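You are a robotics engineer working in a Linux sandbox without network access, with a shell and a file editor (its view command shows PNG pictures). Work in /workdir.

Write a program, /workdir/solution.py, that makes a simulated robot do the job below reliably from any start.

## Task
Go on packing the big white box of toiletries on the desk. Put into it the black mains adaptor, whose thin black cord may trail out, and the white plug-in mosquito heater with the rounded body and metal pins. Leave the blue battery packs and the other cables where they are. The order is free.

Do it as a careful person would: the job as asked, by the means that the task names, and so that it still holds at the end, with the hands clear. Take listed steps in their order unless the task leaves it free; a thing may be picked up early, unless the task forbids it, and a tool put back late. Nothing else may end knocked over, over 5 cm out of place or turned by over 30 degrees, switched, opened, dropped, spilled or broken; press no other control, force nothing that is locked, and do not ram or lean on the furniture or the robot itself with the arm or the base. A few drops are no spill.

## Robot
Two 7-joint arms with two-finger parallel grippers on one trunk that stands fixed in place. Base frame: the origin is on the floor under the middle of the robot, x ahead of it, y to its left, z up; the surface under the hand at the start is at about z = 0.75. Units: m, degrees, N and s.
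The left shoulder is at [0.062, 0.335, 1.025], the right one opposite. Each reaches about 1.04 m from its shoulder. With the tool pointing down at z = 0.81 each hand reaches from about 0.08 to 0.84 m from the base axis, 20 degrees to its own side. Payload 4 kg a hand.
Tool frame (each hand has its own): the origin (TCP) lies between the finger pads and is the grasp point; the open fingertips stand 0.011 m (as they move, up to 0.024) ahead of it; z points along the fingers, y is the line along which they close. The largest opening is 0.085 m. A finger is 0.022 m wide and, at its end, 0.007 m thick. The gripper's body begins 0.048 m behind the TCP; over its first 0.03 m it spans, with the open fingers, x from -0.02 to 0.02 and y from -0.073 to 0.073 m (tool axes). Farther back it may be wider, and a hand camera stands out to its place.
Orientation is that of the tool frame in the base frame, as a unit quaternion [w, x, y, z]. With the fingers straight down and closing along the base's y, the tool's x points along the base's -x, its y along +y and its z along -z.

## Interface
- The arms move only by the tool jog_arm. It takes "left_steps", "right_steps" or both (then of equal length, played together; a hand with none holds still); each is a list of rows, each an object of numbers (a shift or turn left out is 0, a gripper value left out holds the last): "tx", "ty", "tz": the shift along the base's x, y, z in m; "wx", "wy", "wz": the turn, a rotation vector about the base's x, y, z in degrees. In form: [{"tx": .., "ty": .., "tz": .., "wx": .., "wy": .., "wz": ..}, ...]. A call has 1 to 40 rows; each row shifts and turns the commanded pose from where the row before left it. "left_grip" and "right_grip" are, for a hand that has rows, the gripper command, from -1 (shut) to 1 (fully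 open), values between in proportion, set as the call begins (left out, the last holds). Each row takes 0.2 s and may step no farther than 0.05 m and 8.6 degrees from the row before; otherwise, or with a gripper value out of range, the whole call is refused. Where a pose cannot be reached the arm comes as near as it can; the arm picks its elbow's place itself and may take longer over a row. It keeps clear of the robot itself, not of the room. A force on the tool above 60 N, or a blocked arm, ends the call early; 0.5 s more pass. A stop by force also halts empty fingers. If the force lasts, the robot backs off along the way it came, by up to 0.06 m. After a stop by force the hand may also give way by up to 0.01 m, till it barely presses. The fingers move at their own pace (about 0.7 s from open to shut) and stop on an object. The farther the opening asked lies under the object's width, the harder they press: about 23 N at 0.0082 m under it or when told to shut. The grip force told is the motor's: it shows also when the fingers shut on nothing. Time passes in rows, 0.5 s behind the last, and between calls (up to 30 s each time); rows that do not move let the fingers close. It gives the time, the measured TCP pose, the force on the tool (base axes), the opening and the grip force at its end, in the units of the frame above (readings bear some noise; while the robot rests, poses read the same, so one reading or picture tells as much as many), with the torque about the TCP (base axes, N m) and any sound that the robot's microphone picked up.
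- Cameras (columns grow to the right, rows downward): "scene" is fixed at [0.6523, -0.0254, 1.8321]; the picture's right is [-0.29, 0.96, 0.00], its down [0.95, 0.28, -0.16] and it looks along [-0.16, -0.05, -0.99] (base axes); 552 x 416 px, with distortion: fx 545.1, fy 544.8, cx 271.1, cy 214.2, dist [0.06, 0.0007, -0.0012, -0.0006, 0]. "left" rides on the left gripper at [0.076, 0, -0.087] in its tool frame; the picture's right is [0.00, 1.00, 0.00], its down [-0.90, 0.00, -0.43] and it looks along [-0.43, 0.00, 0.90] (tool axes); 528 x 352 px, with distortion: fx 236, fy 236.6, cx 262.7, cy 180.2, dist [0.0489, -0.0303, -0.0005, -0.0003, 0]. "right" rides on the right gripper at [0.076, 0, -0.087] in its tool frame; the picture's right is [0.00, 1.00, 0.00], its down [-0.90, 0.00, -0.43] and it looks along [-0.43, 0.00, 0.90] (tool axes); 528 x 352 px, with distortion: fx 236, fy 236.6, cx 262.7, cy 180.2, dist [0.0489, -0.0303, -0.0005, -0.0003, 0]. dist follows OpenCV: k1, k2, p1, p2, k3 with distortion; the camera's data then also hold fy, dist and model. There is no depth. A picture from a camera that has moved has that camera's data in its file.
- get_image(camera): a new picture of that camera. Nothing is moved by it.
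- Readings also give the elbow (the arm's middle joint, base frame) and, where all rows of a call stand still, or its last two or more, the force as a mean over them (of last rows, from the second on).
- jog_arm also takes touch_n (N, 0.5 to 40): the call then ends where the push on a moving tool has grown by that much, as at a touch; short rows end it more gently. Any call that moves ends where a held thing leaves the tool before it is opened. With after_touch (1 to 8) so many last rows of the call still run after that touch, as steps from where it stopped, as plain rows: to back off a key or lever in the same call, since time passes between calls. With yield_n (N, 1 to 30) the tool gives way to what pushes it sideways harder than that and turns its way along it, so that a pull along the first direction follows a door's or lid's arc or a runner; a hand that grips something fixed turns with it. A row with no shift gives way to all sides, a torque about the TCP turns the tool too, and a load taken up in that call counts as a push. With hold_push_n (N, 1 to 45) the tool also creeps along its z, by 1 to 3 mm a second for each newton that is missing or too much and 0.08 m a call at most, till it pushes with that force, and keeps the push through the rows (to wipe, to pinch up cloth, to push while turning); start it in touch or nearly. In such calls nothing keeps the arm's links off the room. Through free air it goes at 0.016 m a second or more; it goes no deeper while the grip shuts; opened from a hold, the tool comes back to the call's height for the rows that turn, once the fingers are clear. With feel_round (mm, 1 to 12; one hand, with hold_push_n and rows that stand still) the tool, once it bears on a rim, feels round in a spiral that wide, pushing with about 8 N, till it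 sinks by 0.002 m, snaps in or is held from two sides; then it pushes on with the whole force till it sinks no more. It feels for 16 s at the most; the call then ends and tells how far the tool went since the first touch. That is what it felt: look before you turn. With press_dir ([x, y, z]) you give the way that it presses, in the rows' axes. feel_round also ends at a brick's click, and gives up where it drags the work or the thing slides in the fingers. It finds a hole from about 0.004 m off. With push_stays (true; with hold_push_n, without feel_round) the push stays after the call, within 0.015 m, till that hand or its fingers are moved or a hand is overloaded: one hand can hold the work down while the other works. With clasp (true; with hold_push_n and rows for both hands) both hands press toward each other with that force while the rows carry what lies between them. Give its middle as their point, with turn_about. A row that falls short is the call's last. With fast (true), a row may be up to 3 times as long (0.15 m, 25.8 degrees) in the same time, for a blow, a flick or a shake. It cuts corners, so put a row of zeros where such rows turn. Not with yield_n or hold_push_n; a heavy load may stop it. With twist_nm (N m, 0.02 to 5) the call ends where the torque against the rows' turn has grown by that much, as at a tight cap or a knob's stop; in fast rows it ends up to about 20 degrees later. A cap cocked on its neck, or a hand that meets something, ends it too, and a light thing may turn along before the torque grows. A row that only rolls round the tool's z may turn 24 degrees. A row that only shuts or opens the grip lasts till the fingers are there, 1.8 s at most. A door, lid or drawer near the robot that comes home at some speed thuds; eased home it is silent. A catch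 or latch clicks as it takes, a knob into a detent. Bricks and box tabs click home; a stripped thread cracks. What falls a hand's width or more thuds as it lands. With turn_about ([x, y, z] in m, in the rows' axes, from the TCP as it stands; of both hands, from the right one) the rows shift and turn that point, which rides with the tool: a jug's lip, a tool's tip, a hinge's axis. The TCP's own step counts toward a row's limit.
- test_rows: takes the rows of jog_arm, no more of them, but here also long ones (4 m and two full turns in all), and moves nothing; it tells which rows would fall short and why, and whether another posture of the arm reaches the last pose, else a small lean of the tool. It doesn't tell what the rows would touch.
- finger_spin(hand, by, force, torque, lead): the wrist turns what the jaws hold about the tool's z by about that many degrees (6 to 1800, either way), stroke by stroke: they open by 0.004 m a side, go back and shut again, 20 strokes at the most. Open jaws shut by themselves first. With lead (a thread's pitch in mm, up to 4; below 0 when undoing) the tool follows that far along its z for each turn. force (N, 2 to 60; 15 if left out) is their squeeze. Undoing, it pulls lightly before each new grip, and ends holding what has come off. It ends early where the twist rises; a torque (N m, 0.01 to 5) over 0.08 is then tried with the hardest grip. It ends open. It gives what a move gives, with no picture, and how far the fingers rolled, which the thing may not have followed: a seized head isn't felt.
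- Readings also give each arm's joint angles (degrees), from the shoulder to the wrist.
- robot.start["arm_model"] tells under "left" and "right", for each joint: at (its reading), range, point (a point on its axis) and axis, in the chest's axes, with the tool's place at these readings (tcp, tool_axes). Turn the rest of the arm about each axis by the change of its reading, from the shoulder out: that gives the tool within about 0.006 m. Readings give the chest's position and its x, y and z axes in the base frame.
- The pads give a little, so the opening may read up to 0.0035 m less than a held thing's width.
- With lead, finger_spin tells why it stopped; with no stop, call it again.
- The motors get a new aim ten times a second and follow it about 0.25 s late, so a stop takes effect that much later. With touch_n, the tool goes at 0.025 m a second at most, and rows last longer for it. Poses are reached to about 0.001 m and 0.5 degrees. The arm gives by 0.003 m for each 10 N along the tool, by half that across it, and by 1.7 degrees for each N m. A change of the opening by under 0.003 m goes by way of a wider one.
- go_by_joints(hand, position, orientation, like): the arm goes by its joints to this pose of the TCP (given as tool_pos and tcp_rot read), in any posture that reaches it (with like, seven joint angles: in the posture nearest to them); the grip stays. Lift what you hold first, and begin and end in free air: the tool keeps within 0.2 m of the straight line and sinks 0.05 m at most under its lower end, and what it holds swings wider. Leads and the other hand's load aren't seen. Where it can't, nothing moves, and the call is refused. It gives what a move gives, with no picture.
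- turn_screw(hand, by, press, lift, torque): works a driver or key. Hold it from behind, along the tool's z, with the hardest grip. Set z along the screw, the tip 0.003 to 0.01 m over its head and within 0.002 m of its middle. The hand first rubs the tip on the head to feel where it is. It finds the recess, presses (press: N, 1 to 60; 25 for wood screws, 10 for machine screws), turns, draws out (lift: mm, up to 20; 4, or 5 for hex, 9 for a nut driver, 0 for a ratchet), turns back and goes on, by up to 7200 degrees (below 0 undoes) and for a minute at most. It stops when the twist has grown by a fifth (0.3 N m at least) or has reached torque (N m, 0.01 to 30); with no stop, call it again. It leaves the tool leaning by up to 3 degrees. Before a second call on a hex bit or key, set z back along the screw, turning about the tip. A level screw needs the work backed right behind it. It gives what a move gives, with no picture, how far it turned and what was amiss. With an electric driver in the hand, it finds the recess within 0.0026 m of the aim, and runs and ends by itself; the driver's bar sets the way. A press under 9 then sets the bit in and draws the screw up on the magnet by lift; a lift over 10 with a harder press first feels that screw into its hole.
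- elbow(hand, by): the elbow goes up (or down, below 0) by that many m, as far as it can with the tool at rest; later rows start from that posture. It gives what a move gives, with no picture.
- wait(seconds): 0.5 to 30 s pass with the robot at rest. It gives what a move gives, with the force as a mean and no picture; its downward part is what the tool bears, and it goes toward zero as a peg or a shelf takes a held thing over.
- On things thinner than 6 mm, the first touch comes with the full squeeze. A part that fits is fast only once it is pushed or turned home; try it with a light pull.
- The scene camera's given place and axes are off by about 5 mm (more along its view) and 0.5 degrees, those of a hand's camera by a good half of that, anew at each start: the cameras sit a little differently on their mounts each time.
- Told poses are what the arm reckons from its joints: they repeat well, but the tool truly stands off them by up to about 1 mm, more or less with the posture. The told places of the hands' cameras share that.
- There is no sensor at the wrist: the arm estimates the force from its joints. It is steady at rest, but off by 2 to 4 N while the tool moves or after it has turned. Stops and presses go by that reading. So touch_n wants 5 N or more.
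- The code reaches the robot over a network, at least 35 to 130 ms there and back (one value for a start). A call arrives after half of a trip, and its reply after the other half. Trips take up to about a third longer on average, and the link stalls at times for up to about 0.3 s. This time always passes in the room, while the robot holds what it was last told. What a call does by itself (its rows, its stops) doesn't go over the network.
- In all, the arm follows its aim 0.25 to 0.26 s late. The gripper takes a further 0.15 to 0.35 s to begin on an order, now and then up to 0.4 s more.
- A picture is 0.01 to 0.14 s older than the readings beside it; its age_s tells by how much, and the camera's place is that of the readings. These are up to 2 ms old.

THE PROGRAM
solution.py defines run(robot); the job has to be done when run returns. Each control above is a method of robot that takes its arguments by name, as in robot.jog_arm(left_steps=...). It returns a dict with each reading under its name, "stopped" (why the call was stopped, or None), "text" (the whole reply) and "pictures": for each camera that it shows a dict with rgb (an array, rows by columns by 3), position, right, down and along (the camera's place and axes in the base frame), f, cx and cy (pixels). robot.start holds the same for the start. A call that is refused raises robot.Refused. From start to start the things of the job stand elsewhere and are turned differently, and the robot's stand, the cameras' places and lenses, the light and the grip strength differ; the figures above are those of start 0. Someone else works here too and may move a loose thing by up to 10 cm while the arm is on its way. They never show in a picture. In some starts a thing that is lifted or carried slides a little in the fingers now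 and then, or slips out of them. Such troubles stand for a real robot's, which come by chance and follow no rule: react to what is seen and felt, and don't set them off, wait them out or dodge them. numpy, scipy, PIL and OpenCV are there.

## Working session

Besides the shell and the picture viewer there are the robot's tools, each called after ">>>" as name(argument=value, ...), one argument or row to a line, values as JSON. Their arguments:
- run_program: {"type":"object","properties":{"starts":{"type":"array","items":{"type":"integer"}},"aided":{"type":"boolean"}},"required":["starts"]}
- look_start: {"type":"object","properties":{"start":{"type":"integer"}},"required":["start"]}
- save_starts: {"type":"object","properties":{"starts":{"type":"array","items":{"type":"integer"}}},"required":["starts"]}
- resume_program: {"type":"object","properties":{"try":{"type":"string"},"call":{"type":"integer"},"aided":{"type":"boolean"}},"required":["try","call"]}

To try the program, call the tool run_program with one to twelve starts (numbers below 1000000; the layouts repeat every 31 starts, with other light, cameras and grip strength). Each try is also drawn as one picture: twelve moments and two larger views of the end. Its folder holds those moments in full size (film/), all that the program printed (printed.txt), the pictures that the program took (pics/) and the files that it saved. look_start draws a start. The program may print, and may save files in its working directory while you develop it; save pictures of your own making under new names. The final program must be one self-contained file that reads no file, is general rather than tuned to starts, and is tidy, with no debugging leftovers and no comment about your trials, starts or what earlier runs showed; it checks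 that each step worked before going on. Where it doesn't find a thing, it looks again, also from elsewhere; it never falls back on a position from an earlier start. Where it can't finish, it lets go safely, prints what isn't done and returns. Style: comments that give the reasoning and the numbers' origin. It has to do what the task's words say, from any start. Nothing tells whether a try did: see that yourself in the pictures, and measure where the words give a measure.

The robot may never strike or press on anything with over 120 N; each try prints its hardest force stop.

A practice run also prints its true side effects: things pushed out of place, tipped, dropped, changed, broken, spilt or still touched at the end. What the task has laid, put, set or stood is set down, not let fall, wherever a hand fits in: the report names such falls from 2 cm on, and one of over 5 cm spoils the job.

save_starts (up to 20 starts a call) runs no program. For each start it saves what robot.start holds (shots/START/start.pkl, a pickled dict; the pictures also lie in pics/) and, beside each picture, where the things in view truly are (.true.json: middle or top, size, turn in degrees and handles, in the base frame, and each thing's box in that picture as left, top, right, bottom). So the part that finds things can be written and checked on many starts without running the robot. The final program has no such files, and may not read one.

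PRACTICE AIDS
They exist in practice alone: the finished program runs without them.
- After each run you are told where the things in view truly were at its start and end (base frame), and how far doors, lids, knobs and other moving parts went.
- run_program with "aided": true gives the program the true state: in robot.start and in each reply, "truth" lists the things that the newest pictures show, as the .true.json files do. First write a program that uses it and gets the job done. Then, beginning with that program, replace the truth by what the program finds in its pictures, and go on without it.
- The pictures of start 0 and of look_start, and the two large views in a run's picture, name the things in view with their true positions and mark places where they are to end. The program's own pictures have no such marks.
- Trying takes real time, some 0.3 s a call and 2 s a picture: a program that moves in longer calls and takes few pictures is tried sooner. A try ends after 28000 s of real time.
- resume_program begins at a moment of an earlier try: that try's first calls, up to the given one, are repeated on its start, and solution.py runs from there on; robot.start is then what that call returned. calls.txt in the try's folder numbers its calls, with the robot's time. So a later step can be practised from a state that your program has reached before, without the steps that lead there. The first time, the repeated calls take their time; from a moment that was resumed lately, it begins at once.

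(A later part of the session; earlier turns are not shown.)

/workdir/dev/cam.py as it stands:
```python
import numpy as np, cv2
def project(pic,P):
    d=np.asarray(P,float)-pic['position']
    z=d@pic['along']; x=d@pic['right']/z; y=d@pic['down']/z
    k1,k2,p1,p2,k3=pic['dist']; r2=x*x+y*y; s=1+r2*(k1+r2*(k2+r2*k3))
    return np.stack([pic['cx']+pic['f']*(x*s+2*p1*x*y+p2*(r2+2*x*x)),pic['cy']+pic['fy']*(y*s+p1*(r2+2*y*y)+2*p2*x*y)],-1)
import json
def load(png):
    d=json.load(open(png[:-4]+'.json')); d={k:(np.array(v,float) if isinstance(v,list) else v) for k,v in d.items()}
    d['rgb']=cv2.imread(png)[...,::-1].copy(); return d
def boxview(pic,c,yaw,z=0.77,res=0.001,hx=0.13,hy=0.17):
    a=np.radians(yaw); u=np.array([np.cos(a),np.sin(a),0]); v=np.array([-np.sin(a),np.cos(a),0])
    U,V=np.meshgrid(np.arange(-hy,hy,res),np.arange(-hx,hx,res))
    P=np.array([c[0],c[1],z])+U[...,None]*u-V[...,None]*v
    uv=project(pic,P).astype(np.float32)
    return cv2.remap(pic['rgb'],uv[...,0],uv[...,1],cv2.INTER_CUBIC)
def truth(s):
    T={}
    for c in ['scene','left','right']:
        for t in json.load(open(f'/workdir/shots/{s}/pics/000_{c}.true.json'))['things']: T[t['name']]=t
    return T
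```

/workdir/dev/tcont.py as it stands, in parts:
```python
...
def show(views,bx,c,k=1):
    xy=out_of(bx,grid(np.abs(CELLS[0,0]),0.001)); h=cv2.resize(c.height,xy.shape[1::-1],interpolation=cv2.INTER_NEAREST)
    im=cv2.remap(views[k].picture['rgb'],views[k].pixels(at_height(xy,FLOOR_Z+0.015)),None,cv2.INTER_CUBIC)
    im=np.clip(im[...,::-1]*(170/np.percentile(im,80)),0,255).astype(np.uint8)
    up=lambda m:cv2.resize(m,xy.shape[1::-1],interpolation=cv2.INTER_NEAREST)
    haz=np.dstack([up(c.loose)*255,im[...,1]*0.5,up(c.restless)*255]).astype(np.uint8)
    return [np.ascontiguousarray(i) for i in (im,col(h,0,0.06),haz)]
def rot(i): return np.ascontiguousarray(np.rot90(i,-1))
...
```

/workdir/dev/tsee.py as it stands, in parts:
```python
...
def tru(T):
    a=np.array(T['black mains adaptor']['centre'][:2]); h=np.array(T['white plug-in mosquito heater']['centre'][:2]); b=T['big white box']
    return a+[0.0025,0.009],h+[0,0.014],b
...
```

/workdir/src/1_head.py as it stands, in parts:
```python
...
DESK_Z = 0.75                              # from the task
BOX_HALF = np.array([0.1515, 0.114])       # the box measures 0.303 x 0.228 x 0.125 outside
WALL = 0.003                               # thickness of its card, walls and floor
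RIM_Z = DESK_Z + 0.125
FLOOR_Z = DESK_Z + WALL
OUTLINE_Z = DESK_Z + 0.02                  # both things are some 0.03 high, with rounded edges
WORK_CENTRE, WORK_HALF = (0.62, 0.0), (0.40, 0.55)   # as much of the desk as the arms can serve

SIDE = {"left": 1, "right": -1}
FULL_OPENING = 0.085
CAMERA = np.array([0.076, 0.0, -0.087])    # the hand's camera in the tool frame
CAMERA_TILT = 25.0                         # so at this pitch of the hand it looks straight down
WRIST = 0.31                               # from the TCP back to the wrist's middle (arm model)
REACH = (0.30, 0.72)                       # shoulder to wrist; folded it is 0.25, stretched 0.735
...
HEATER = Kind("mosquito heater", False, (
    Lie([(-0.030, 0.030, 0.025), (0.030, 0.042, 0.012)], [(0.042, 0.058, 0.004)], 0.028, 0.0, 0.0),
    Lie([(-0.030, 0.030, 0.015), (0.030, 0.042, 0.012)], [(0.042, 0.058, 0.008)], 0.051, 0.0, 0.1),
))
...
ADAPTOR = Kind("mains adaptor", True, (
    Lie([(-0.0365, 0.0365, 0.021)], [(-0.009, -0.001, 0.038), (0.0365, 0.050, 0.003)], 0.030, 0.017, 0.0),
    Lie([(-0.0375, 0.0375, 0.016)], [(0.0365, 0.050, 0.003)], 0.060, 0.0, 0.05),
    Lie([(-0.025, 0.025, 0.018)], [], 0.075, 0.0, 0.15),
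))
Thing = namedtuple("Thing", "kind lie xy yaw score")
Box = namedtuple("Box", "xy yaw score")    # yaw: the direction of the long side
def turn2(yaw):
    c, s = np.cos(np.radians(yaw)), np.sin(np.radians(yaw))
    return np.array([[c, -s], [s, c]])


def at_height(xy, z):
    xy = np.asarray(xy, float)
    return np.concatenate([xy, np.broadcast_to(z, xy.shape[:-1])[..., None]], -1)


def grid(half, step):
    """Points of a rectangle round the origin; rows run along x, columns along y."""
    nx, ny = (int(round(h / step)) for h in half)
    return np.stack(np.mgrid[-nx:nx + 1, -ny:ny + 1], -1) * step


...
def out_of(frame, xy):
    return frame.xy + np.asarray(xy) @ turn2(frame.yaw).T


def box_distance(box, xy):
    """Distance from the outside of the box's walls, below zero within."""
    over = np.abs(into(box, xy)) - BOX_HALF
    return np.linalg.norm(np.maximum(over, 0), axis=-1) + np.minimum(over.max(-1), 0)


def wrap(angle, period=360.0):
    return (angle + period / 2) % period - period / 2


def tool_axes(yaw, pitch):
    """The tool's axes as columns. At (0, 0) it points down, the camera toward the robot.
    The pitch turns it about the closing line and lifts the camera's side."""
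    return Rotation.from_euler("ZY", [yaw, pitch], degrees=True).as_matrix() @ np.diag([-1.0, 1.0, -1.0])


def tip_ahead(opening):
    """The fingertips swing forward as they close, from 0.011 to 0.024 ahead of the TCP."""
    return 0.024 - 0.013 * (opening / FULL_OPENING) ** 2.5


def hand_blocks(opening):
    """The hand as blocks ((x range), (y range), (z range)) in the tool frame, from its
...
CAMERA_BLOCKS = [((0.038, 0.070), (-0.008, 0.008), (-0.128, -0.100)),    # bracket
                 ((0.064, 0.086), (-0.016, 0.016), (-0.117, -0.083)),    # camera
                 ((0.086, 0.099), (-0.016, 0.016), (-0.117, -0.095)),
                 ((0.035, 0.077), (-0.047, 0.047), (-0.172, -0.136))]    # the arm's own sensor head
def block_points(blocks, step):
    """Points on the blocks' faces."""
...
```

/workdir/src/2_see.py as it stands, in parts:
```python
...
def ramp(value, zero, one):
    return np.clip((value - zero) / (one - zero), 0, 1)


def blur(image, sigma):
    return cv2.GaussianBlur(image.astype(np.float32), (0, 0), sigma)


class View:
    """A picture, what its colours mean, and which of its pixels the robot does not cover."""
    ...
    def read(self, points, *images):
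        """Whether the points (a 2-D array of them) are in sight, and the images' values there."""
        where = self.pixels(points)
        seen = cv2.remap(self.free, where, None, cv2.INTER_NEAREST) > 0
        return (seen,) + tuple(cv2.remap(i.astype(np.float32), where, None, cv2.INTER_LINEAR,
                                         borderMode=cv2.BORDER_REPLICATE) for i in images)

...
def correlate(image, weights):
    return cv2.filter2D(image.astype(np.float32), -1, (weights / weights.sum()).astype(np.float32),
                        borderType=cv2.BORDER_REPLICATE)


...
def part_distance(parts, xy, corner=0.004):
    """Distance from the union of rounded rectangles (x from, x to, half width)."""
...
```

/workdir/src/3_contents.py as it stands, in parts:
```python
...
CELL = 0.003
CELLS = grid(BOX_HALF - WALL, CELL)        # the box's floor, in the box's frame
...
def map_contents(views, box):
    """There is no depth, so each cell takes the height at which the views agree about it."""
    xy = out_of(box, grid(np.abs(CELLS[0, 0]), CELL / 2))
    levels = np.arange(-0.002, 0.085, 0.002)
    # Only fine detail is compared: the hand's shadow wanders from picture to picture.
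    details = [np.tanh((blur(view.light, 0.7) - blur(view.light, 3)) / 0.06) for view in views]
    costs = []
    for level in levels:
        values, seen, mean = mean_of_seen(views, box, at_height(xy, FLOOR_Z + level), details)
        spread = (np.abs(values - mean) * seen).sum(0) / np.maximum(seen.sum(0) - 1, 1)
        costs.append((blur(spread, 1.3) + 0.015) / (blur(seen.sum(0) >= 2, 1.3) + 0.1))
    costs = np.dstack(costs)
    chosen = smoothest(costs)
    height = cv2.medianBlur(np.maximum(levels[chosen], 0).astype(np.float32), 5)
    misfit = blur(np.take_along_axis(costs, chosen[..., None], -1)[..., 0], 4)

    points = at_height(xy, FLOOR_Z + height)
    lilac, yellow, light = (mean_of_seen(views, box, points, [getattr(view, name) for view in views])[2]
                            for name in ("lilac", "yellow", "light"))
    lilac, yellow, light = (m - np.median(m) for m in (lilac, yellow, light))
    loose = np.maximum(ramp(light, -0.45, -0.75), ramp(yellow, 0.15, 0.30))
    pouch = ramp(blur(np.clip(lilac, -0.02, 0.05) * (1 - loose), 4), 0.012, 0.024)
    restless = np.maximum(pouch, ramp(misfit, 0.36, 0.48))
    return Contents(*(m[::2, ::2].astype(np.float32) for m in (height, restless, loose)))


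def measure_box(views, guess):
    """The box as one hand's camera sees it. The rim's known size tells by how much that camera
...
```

View /workdir/dev/a.png

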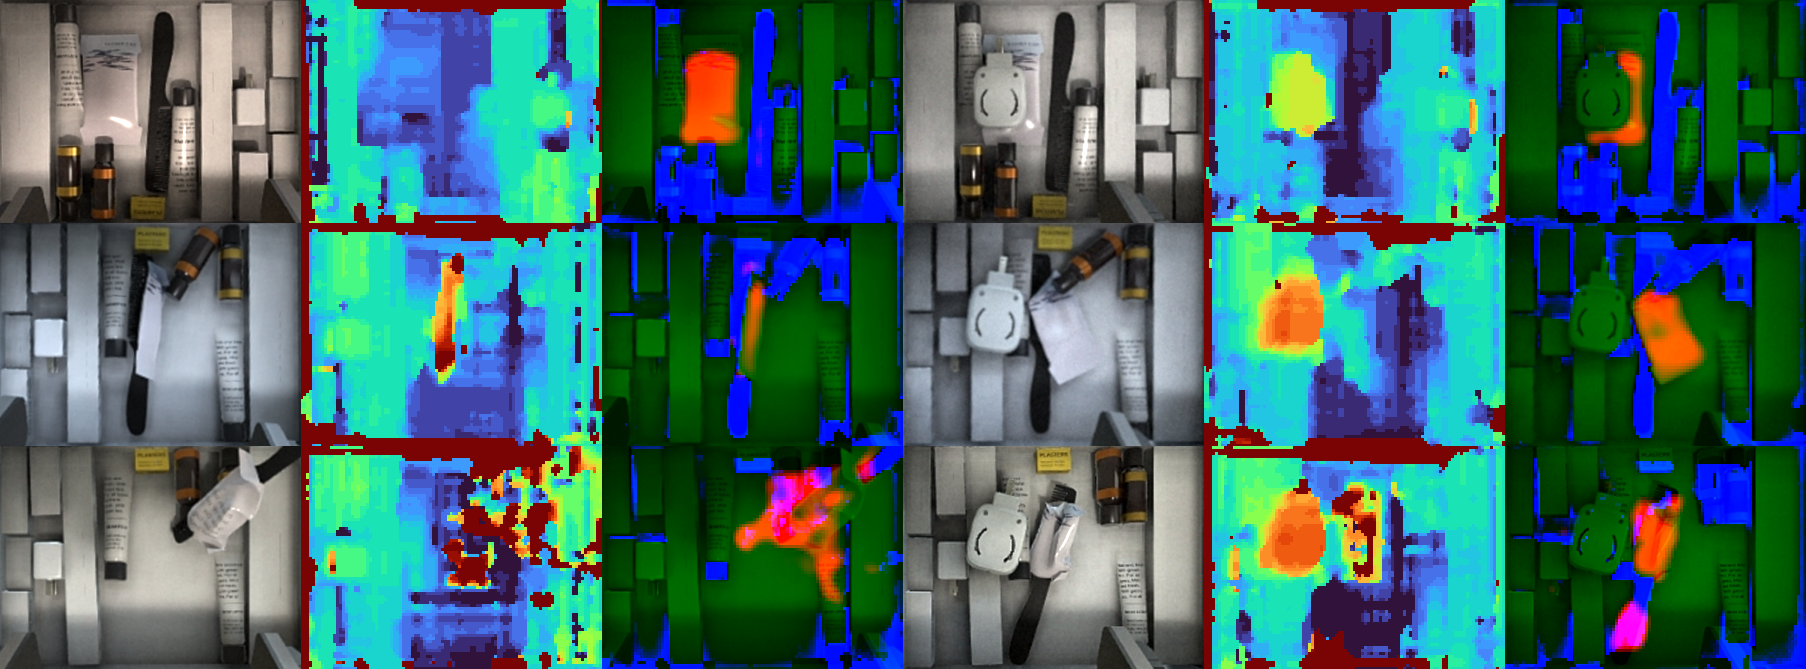

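```bash
cd /workdir; python3 - <<'E'
s=open('src/3_contents.py').read()
s=s.replace("""        costs.append((blur(spread, 1.3) + 0.015) / (blur(seen.sum(0) >= 2, 1.3) + 0.1))""",
"""        # What fewer than two views see costs 0.3, about as much as plain card with its grain.
        costs.append((blur(spread, 1.3) + 0.03) / (blur(seen.sum(0) >= 2, 1.3) + 0.1))""")
s=s.replace("""    loose = np.maximum(ramp(light, -0.45, -0.75), ramp(yellow, 0.15, 0.30))
""","""    loose = np.maximum(ramp(light, -0.45, -0.75), ramp(yellow, 0.15, 0.30))
    loose = cv2.morphologyEx(loose, cv2.MORPH_OPEN, np.ones((7, 7)))    # not the dark gaps between cartons
""")
s=s.replace("ramp(misfit, 0.36, 0.48)","ramp(misfit, 0.38, 0.50)")
open('src/3_contents.py','w').write(s)
E
cat > src/4_plan.py <<'E'
# ---------------------------------------------------------------- choosing a grip and a place

Pose = namedtuple("Pose", "position yaw pitch")

# How a hand holds a thing. The pitch stays from the desk to the box, so the thing stays level.
#   turn     the hand's yaw less the thing's
#   offset   the TCP in the thing's frame, from the middle of its underside
#   aside    how far the open hand is moved along the closing line, away from the box
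Grip = namedtuple("Grip", "hand turn pitch offset aside opening cost")
Place = namedtuple("Place", "xy yaw height cost")    # in the box's frame

RELEASE = 0.012     # the fingers open by just this much in the box
CLEARANCE = 0.007   # from the walls: the cameras sit up to 0.004 off, the arm 0.001 to 0.002


def width_of(lie):
    return 2 * lie.body[0][2]


def own_yaw(hand, yaw):
    """The yaw as that arm gets to it. From the start, the last joint lets each hand turn by
    300 degrees toward its own side and hardly at all toward the other."""
    return wrap(yaw - 150 * SIDE[hand]) + 150 * SIDE[hand]


def strain(hand, position, yaw, pitch):
    """0 for a pose well within reach, 1 and more for one beyond it."""
    wrist = position - WRIST * tool_axes(yaw, pitch)[:, 2]
    distance = np.linalg.norm(wrist - SHOULDER * [1, SIDE[hand], 1], axis=-1)
    twist = abs(own_yaw(hand, yaw) - 150 * SIDE[hand])
    return np.maximum(np.maximum(distance - REACH[1], REACH[0] - distance) / 0.04 + 1, max(twist / 30 - 4, 0))


def raised(pose, z):
    return pose._replace(position=at_height(pose.position[:2], z))


def hand_points(opening, yaw, pitch):
    return block_points(hand_blocks(opening) + CAMERA_BLOCKS, 0.008) @ tool_axes(yaw, pitch).T


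def wall_clearance(box, pose, opening):
    """How far the hand, outside the box, stays from its walls."""
    points = pose.position + hand_points(opening, pose.yaw, pose.pitch)
    return np.maximum(box_distance(box, points[:, :2]), points[:, 2] - RIM_Z - 0.003).min()


def grasp_pose(thing, grip):
    xy = out_of(thing, grip.offset[:2] + [0, grip.aside])
    return Pose(at_height(xy, DESK_Z + grip.offset[2]), thing.yaw + grip.turn, grip.pitch)


def release_pose(box, place, grip):
    yaw = box.yaw + place.yaw
    xy = out_of(box, place.xy) + turn2(yaw) @ grip.offset[:2]
    return Pose(at_height(xy, FLOOR_Z + place.height + grip.offset[2]), yaw + grip.turn, grip.pitch)


def fit_grip(thing, box, hand, turn, pitch):
    """That way of gripping the thing where it lies, or None if it is out of reach or the box
    is in the way."""
    width, axes = width_of(thing.lie), tool_axes(turn, pitch)
    tip = tip_ahead(width)
    # The fingers' lowest corner stays 0.005 above the desk, or takes the top 0.025 of a tall thing.
    z = max(0.005, thing.lie.height - 0.025) - tip * axes[2, 2] + 0.011 * abs(axes[2, 0])
    offset = np.array([thing.lie.grip_x - (tip - 0.008) * axes[0, 2], 0, z])
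    # Each finger gets 0.012 of play. Near the box the play on its side is given up to 0.006,
    # first by a narrower opening and then by moving the hand aside.
    for cost, (play, aside) in enumerate(((0.012, 0), (0.008, 0), (0.012, 0.006), (0.012, -0.006),
                                          (0.017, 0.011), (0.017, -0.011))):
        grip = Grip(hand, turn, pitch, offset, aside, min(width + 2 * play, FULL_OPENING), 0)
        pose = grasp_pose(thing, grip)
        effort = max(strain(hand, *pose), strain(hand, *raised(pose, CARRY_Z)))
        if effort < 1 and wall_clearance(box, pose, grip.opening) > CLEARANCE:
            return grip._replace(cost=0.1 * cost + 0.5 * effort + abs(pitch - CAMERA_TILT) / 40)
    return None


def highest(image, footprint):
    return cv2.dilate(image, footprint.astype(np.uint8))


def rest_map(contents, lie, yaw):
    """For the thing over each cell: the height at which it lands, and what speaks against it.
    A cost of 1 stands for about 0.005 of settling after it is let go."""
    local = grid((0.066, 0.066), CELL) @ turn2(yaw)
    body, whole = part_distance(lie.body[:1], local), part_distance(lie.body + lie.extras, local)
    # Necks and pins are some 0.006 higher than the underside.
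    height = np.maximum(highest(contents.height, body < -0.002), highest(contents.height, whole < 0.003) - 0.006)
    # It stays put if something bears it beyond its middle in every direction.
    borne = np.min([highest(contents.height, (body < -0.002) & (local @ turn2(way)[:, 0] > 0.007))
                    for way in range(0, 360, 45)], axis=0)
    cost = (height - borne) / 0.005 + height / 0.05 + 3 * ramp(height, 0.035, 0.05)
    cost += 4 * correlate(contents.loose, whole < 0.004)
    for reach, weight in ((0.0, 4.0), (0.012, 2.0), (0.03, 1.0)):    # restless things come nearer
        cost += weight * highest(contents.restless, body < reach)
    cost += 3 * blur(contents.restless, 0.04 / CELL)
    return height, (cost + highest(cost, np.ones((3, 3)))) / 2    # the aim is good to about a cell


def best_place(contents, box, thing, grip, rests, shun=()):
    """Where that grip sets the thing down best, or None. rests: rest_map's results by yaw."""
    lie, best = thing.lie, None
    outline = np.array([(x, y * half, 0) for x0, x1, half in lie.body + lie.extras for x in (x0, x1) for y in (-1, 1)])
    for yaw, (height, cost) in rests.items():
        spin = Rotation.from_euler("z", yaw, degrees=True).as_matrix()
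        tcp = spin @ grip.offset
        hand = tcp + hand_points(width_of(lie) + RELEASE, yaw + grip.turn, grip.pitch)
        # All that goes under the rim needs room within the walls, even if it lands 0.015 lower.
        points = np.vstack([outline @ spin.T, hand[np.argsort(hand[:, 2])]])
        last = np.searchsorted(points[:, 2], RIM_Z - FLOOR_Z + 0.015 - height) - 1
        farthest = np.maximum(CELLS + np.maximum.accumulate(points[:, :2])[last],
                              -CELLS - np.minimum.accumulate(points[:, :2])[last])
        room = (BOX_HALF - WALL - farthest).min(-1)
        effort = strain(grip.hand, at_height(out_of(box, CELLS + tcp[:2]), CARRY_Z),
                        box.yaw + yaw + grip.turn, grip.pitch)
        allowed = (room > CLEARANCE) & (effort < 1)
        for place in shun:
            allowed &= np.linalg.norm(CELLS - place.xy, axis=-1) > 0.03
        allowed[1::2] = allowed[:, 1::2] = False
        if not allowed.any():
            continue

        # The fingers are not to land before the thing does, nor to open against anything.
        low = hand[hand[:, 2] < 0.05]
        index = np.argwhere(allowed)[:, None] + np.round(low[:, :2] / CELL).astype(int)
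        under = tuple(np.moveaxis(np.clip(index, 0, np.subtract(height.shape, 1)), -1, 0))
        overlap = (contents.height[under] - low[:, 2]).max(1) - height[allowed]
        total = (cost + 0.5 * effort + ramp(room, 0.02, CLEARANCE))[allowed]
        total += np.maximum(overlap + 0.002, 0) / 0.004 + 2 * contents.restless[under][:, low[:, 2] < 0.025].max(1)
        # A small turn keeps the cord from winding round the hand.
        swing = own_yaw(grip.hand, box.yaw + yaw + grip.turn) - own_yaw(grip.hand, thing.yaw + grip.turn)
        total += abs(swing) / (120 if thing.kind is ADAPTOR else 400)
        i = np.argmin(total)
        if best is None or total[i] < best.cost:
            best = Place(CELLS[allowed][i], yaw, float(height[allowed][i]), float(total[i]))
    return best


def rest_maps(contents, lie):
    return {yaw: rest_map(contents, lie, yaw) for yaw in range(0, 360, 15)}


def possible_grips(thing, box):
    grips = (fit_grip(thing, box, *way) for way in product(SIDE, (0, 180), (10, 25, 40)))
    return [grip for grip in grips if grip is not None]


def ranked_plans(contents, box, thing):
    """Pairs of a grip and a place, the best first."""
    rests = rest_maps(contents, thing.lie)
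    plans = [(grip, best_place(contents, box, thing, grip, rests)) for grip in possible_grips(thing, box)]
    return sorted((plan for plan in plans if plan[1] is not None), key=lambda plan: plan[0].cost + plan[1].cost)


E
python3 - <<'E'
s=open('/workdir/src/1_head.py').read()
s=s.replace('''WORK_CENTRE, WORK_HALF''','''CARRY_Z = RIM_Z + 0.065                    # the TCP; a held thing then passes 0.035 over the rim
WORK_CENTRE, WORK_HALF''')
s=s.replace('''FULL_OPENING = 0.085''','''SHOULDER = np.array([0.062, 0.335, 1.025])  # the left one
FULL_OPENING = 0.085''')
open('/workdir/src/1_head.py','w').write(s)
E
cat > dev/tplan.py <<'E'
import sys,pickle,time,glob; sys.path.insert(0,'/workdir/dev')
from cam import truth
exec(''.join(open(f).read() for f in sorted(glob.glob('/workdir/src/[1234]_*.py'))))
from tcont import show,rot
from tsee import tru
def draw(ims,thing,grip,place,colr=(0,0,255)):
    o=np.abs(CELLS[0,0]); px=lambda xy:np.round((xy+o)/0.001)[...,::-1].astype(np.int32)
    for im in ims:
        for x0,x1,h in thing.lie.body+thing.lie.extras:
            cv2.polylines(im,[px(place.xy+np.array([(x0,-h),(x1,-h),(x1,h),(x0,h)])@turn2(place.yaw).T)],True,colr,1)
        hand=hand_points(width_of(thing.lie)+RELEASE,place.yaw+grip.turn,grip.pitch)+at_height(place.xy+turn2(place.yaw)@grip.offset[:2],grip.offset[2])
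        for p in hand[hand[:,2]<0.02]: cv2.circle(im,tuple(int(v) for v in px(p[:2])),1,(255,255,255),-1)
if __name__=='__main__':
  rows=[]
  for s in (4,2,16):
    L=pickle.load(open(f'/workdir/runs/005_start{s}/log.pkl','rb')); a,h,b=tru(truth(s)); B=Box(np.array(b['centre'][:2]),b['yaw']%180,0)
    for cam,thing in(('left',Thing(HEATER,HEATER.lies[0],h,-90,1)),('right',Thing(ADAPTOR,ADAPTOR.lies[0],a,-148,1))):
        views=[View(cam,e['pic'],e['state']) for e in L if e['tag']=='box' and e['cam']==cam]
        bx=measure_box(views,B); c=map_contents(views,bx); t=time.time()
        P=ranked_plans(c,bx,thing); print(s,thing.kind.name,time.time()-t)
        for g,p in P[:4]: print('  ',g.hand,g.turn,g.pitch,g.aside,round(g.cost,2),p.xy.round(3),p.yaw,round(p.height,3),round(p.cost,2))
        ims=show(views,bx,c); draw(ims,thing,*P[0])
        rows.append(np.hstack([rot(i) for i in ims]))
  cv2.imwrite('/workdir/dev/a.png',np.vstack([np.hstack(rows[i:i+2]) for i in range(0,6,2)]))
  for s in range(30):
    a,h,b=tru(truth(s)); B=Box(np.array(b['centre'][:2]),b['yaw']%180,0)
    print(s,' | '.join(' '.join(f'{g.hand[0]}{g.turn}/{g.pitch}:{g.cost:.1f}' for g in possible_grips(t,B)) for t in (Thing(HEATER,HEATER.lies[0],h,-90,1),Thing(ADAPTOR,ADAPTOR.lies[0],a,-148,1))))
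E
python3 dev/tplan.py
```

```text
4 mosquito heater 0.5289294719696045
   left 180 25 0 0.0 [-0.054 -0.033] 270 0.02 1.74
   right 0 25 -0.011 0.5 [-0.054 -0.045] 90 0.02 1.41
   left 0 25 -0.011 0.5 [-0.054 -0.045] 75 0.02 1.57
   left 0 40 -0.011 0.88 [-0.054 -0.051] 90 0.02 1.37
4 mains adaptor 0.3747067451477051
   right 0 25 0 0.0 [-0.042 -0.051] 90 0.018 1.57
   left 0 25 0 0.0 [-0.042 -0.039] 90 0.018 1.59
   right 0 10 0 0.38 [-0.06   0.003] 90 0.02 1.52
   left 0 40 0 0.38 [-0.042 -0.057] 90 0.018 1.71
2 mosquito heater 0.48322582244873047
   right 0 40 0 0.38 [ 0.09  -0.027] 150 0.024 0.92
   left 180 40 0 0.38 [-0.072  0.021] 180 0.018 1.42
   left 180 25 0 0.0 [-0.072  0.009] 195 0.018 1.85
   left 0 25 0 0.0 [ 0.072 -0.027] 120 0.024 1.92
2 mains adaptor 0.3774871826171875
   left 0 40 0 0.38 [-0.096 -0.045] 60 0.022 3.23
   left 0 25 0 0.0 [-0.096 -0.045] 45 0.022 3.74
   right 0 25 0 0.0 [-0.084 -0.045] 60 0.022 4.34
   left 0 10 0 0.38 [ 0.072 -0.003] 105 0.05 6.47
16 mosquito heater 0.4907495975494385
   right 0 40 0 0.38 [ 0.09  -0.033] 150 0.026 1.25
   right 0 25 0 0.0 [ 0.09  -0.033] 150 0.026 2.07
   left 0 40 0 0.38 [ 0.084 -0.027] 135 0.024 2.33
   left 180 25 0 0.0 [ 0.066 -0.021] 300 0.022 2.74
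16 mains adaptor 0.4172666072845459
   right 0 10 0 0.38 [-0.096  0.015] 45 0.02 2.93
   right 0 25 0 0.09 [-0.096 -0.039] 45 0.022 3.55
   left 0 40 0 0.73 [-0.096  0.027] 0 0.02 3.26
   left 0 25 0 0.38 [ 0.066 -0.015] 90 0.05 7.01
0 l0/10:0.4 l0/25:0.0 l0/40:0.4 l180/10:0.4 l180/25:0.0 l180/40:0.4 r0/10:0.5 r0/25:0.0 r0/40:0.4 | l0/10:0.4 l0/25:0.0 l0/40:0.4 l180/10:0.6 l180/25:0.7 r0/10:0.4 r0/25:0.0
1 l180/10:0.4 l180/25:0.0 l180/40:0.4 | l0/10:0.7 l0/25:0.2 l0/40:0.4 r0/10:0.4 r0/25:0.0 r0/40:0.6
2 l0/10:0.4 l0/25:0.0 l0/40:0.4 l180/10:0.4 l180/25:0.0 l180/40:0.4 r0/10:0.5 r0/25:0.0 r0/40:0.4 | l0/10:0.4 l0/25:0.0 l0/40:0.4 l180/10:0.6 l180/25:0.5 r0/10:0.4 r0/25:0.0
3 l0/10:0.4 l0/25:0.0 l0/40:0.4 l180/10:0.4 l180/25:0.0 l180/40:0.4 r0/10:1.1 r0/25:0.0 r0/40:0.4 | l0/10:0.4 l0/25:0.0 l0/40:0.4 l180/10:0.4 l180/25:0.1 r0/10:0.4 r0/25:0.0
4 l0/10:0.4 l0/25:0.3 l0/40:0.9 l180/10:0.4 l180/25:0.0 l180/40:0.4 r0/10:1.1 r0/25:0.3 r0/40:0.9 | l0/10:0.4 l0/25:0.0 l0/40:0.4 l180/10:0.4 r0/10:0.4 r0/25:0.0
5 l0/10:0.4 l0/25:0.0 l0/40:0.4 l180/10:0.4 l180/25:0.0 l180/40:0.4 r0/25:0.2 r0/40:0.4 | l0/10:0.4 l0/25:0.0 l0/40:0.4 l180/10:0.7 r0/10:0.4 r0/25:0.0 r0/40:0.4
6  | l0/10:0.4 l0/25:0.0 l0/40:0.4 l180/10:0.4 l180/25:0.1 l180/40:0.8 r0/10:0.4 r0/25:0.0
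7 l0/10:0.4 l0/25:0.0 l0/40:0.4 l180/10:0.4 l180/25:0.0 l180/40:0.4 r0/10:0.5 r0/25:0.0 r0/40:0.4 | l0/10:0.4 l0/25:0.0 l0/40:0.4 l180/10:0.6 l180/25:0.5 r0/10:0.4 r0/25:0.0
8 l0/10:0.4 l0/25:0.0 l0/40:0.4 l180/10:0.4 l180/25:0.0 l180/40:0.4 r0/10:0.4 r0/25:0.0 r0/40:0.4 | l0/10:0.8 l0/25:0.4 l0/40:0.7 r0/10:0.4 r0/25:0.1
9 l0/10:0.4 l0/25:0.0 l0/40:0.7 l180/10:0.4 l180/25:0.0 l180/40:0.4 r0/10:0.4 r0/25:0.0 r0/40:0.7 | l0/10:0.8 l0/25:0.4 l0/40:0.7 r0/10:0.4 r0/25:0.1
10 l180/40:0.9 | l0/10:0.4 l0/25:0.0 l0/40:0.4 l180/10:0.6 l180/25:0.5 r0/10:0.4 r0/25:0.0
11  | l0/10:0.7 l0/25:0.2 l0/40:0.4 r0/10:0.4 r0/25:0.0 r0/40:0.6
12 l0/10:0.4 l0/25:0.0 l0/40:0.4 l180/10:0.4 l180/25:0.0 l180/40:0.4 r0/10:1.1 r0/25:0.0 r0/40:0.4 | l0/10:0.7 l0/25:0.2 l0/40:0.4 r0/10:0.4 r0/25:0.0 r0/40:0.6
13 l0/10:0.4 l0/25:0.0 l0/40:0.4 l180/10:0.4 l180/25:0.0 l180/40:0.4 r0/10:1.1 r0/25:0.0 r0/40:0.4 | l0/10:0.7 l0/25:0.2 l0/40:0.4 r0/10:0.4 r0/25:0.0 r0/40:0.6
14  | l0/10:0.8 l0/25:0.4 l0/40:0.7 r0/10:0.4 r0/25:0.1
15 l0/10:0.7 l0/25:0.5 l180/10:0.7 l180/25:0.3 l180/40:0.4 r0/10:1.1 r0/25:0.5 | l0/10:0.7 l0/25:0.2 l0/40:0.4 r0/10:0.4 r0/25:0.0 r0/40:0.6
16 l0/10:0.4 l0/25:0.0 l0/40:0.4 l180/10:0.4 l180/25:0.0 l180/40:0.4 r0/10:0.4 r0/25:0.0 r0/40:0.4 | l0/10:0.8 l0/25:0.4 l0/40:0.7 r0/10:0.4 r0/25:0.1
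17 l0/10:0.4 l0/25:0.0 l0/40:0.4 l180/10:0.4 l180/25:0.0 l180/40:0.4 r0/10:1.1 r0/25:0.0 r0/40:0.4 | l0/10:0.7 l0/25:0.2 l0/40:0.4 r0/10:0.4 r0/25:0.0 r0/40:0.6
18 l0/10:0.4 l0/25:0.0 l0/40:0.4 l180/10:0.4 l180/25:0.0 l180/40:0.4 r0/10:1.1 r0/25:0.0 r0/40:0.4 | l0/10:0.4 l0/25:0.0 l0/40:0.4 l180/10:0.4 l180/25:0.3 r0/10:0.4 r0/25:0.0
19  | l0/10:0.8 l0/25:0.4 l0/40:0.7 r0/10:0.4 r0/25:0.1
20 l0/10:0.4 l0/25:0.0 l0/40:0.4 l180/10:0.4 l180/25:0.0 l180/40:0.4 r0/10:0.5 r0/25:0.0 r0/40:0.4 | l0/40:1.3 r0/10:0.4 r0/25:0.0 r0/40:0.7
21 l0/10:0.4 l180/10:0.4 l180/25:0.0 l180/40:0.4 r0/10:0.5 | l0/10:0.4 l0/25:0.0 l0/40:0.4 l180/10:0.6 r0/10:0.4 r0/25:0.0
22 l0/10:0.4 l0/25:0.0 l0/40:0.4 l180/10:0.4 l180/25:0.0 l180/40:0.4 r0/10:0.5 r0/25:0.0 r0/40:0.4 | l0/10:0.4 l0/25:0.0 l0/40:0.4 l180/10:0.6 l180/25:0.5 r0/10:0.4 r0/25:0.0
23 l0/10:0.4 l180/10:0.4 l180/25:0.0 l180/40:0.4 r0/10:0.5 | l0/10:0.4 l0/25:0.0 l0/40:0.4 l180/10:0.6 l180/25:0.5 r0/10:0.4 r0/25:0.0
24 l0/10:0.4 l0/25:0.0 l0/40:0.4 l180/10:0.4 l180/25:0.0 l180/40:0.4 r0/10:0.5 r0/25:0.0 r0/40:0.4 | l0/10:0.4 l0/25:0.0 l0/40:0.4 l180/10:0.6 r0/10:0.4 r0/25:0.0
25 l180/40:0.9 | l0/10:0.4 l0/25:0.0 l0/40:0.4 l180/10:0.4 l180/25:0.1 r0/10:0.4 r0/25:0.0
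26 l0/10:0.4 l0/25:0.0 l0/40:0.4 l180/10:0.4 l180/25:0.0 l180/40:0.4 r0/10:0.5 r0/25:0.0 r0/40:0.4 | l0/10:0.4 l0/25:0.0 l0/40:0.4 l180/10:0.6 l180/25:0.5 r0/10:0.4 r0/25:0.0
27 l0/10:0.4 l0/25:0.0 l0/40:0.4 l180/10:0.4 l180/25:0.0 l180/40:0.4 r0/10:0.5 r0/25:0.0 r0/40:0.4 | l0/10:0.4 l0/25:0.0 l0/40:0.4 l180/10:0.6 l180/25:0.5 r0/10:0.4 r0/25:0.0
28 l0/10:0.4 l0/25:0.0 l0/40:0.4 l180/10:0.4 l180/25:0.0 l180/40:0.4 r0/10:1.1 r0/25:0.0 r0/40:0.4 | l0/10:0.7 l0/25:0.2 l0/40:0.4 r0/10:0.4 r0/25:0.0 r0/40:0.6
29 l0/10:0.4 l0/25:0.0 l0/40:0.4 l180/10:0.4 l180/25:0.0 l180/40:0.4 r0/10:0.5 r0/25:0.0 r0/40:0.4 | l0/40:1.3 r0/10:0.4 r0/25:0.0 r0/40:0.7<string>:523: RuntimeWarning: overflow encountered in divide
```

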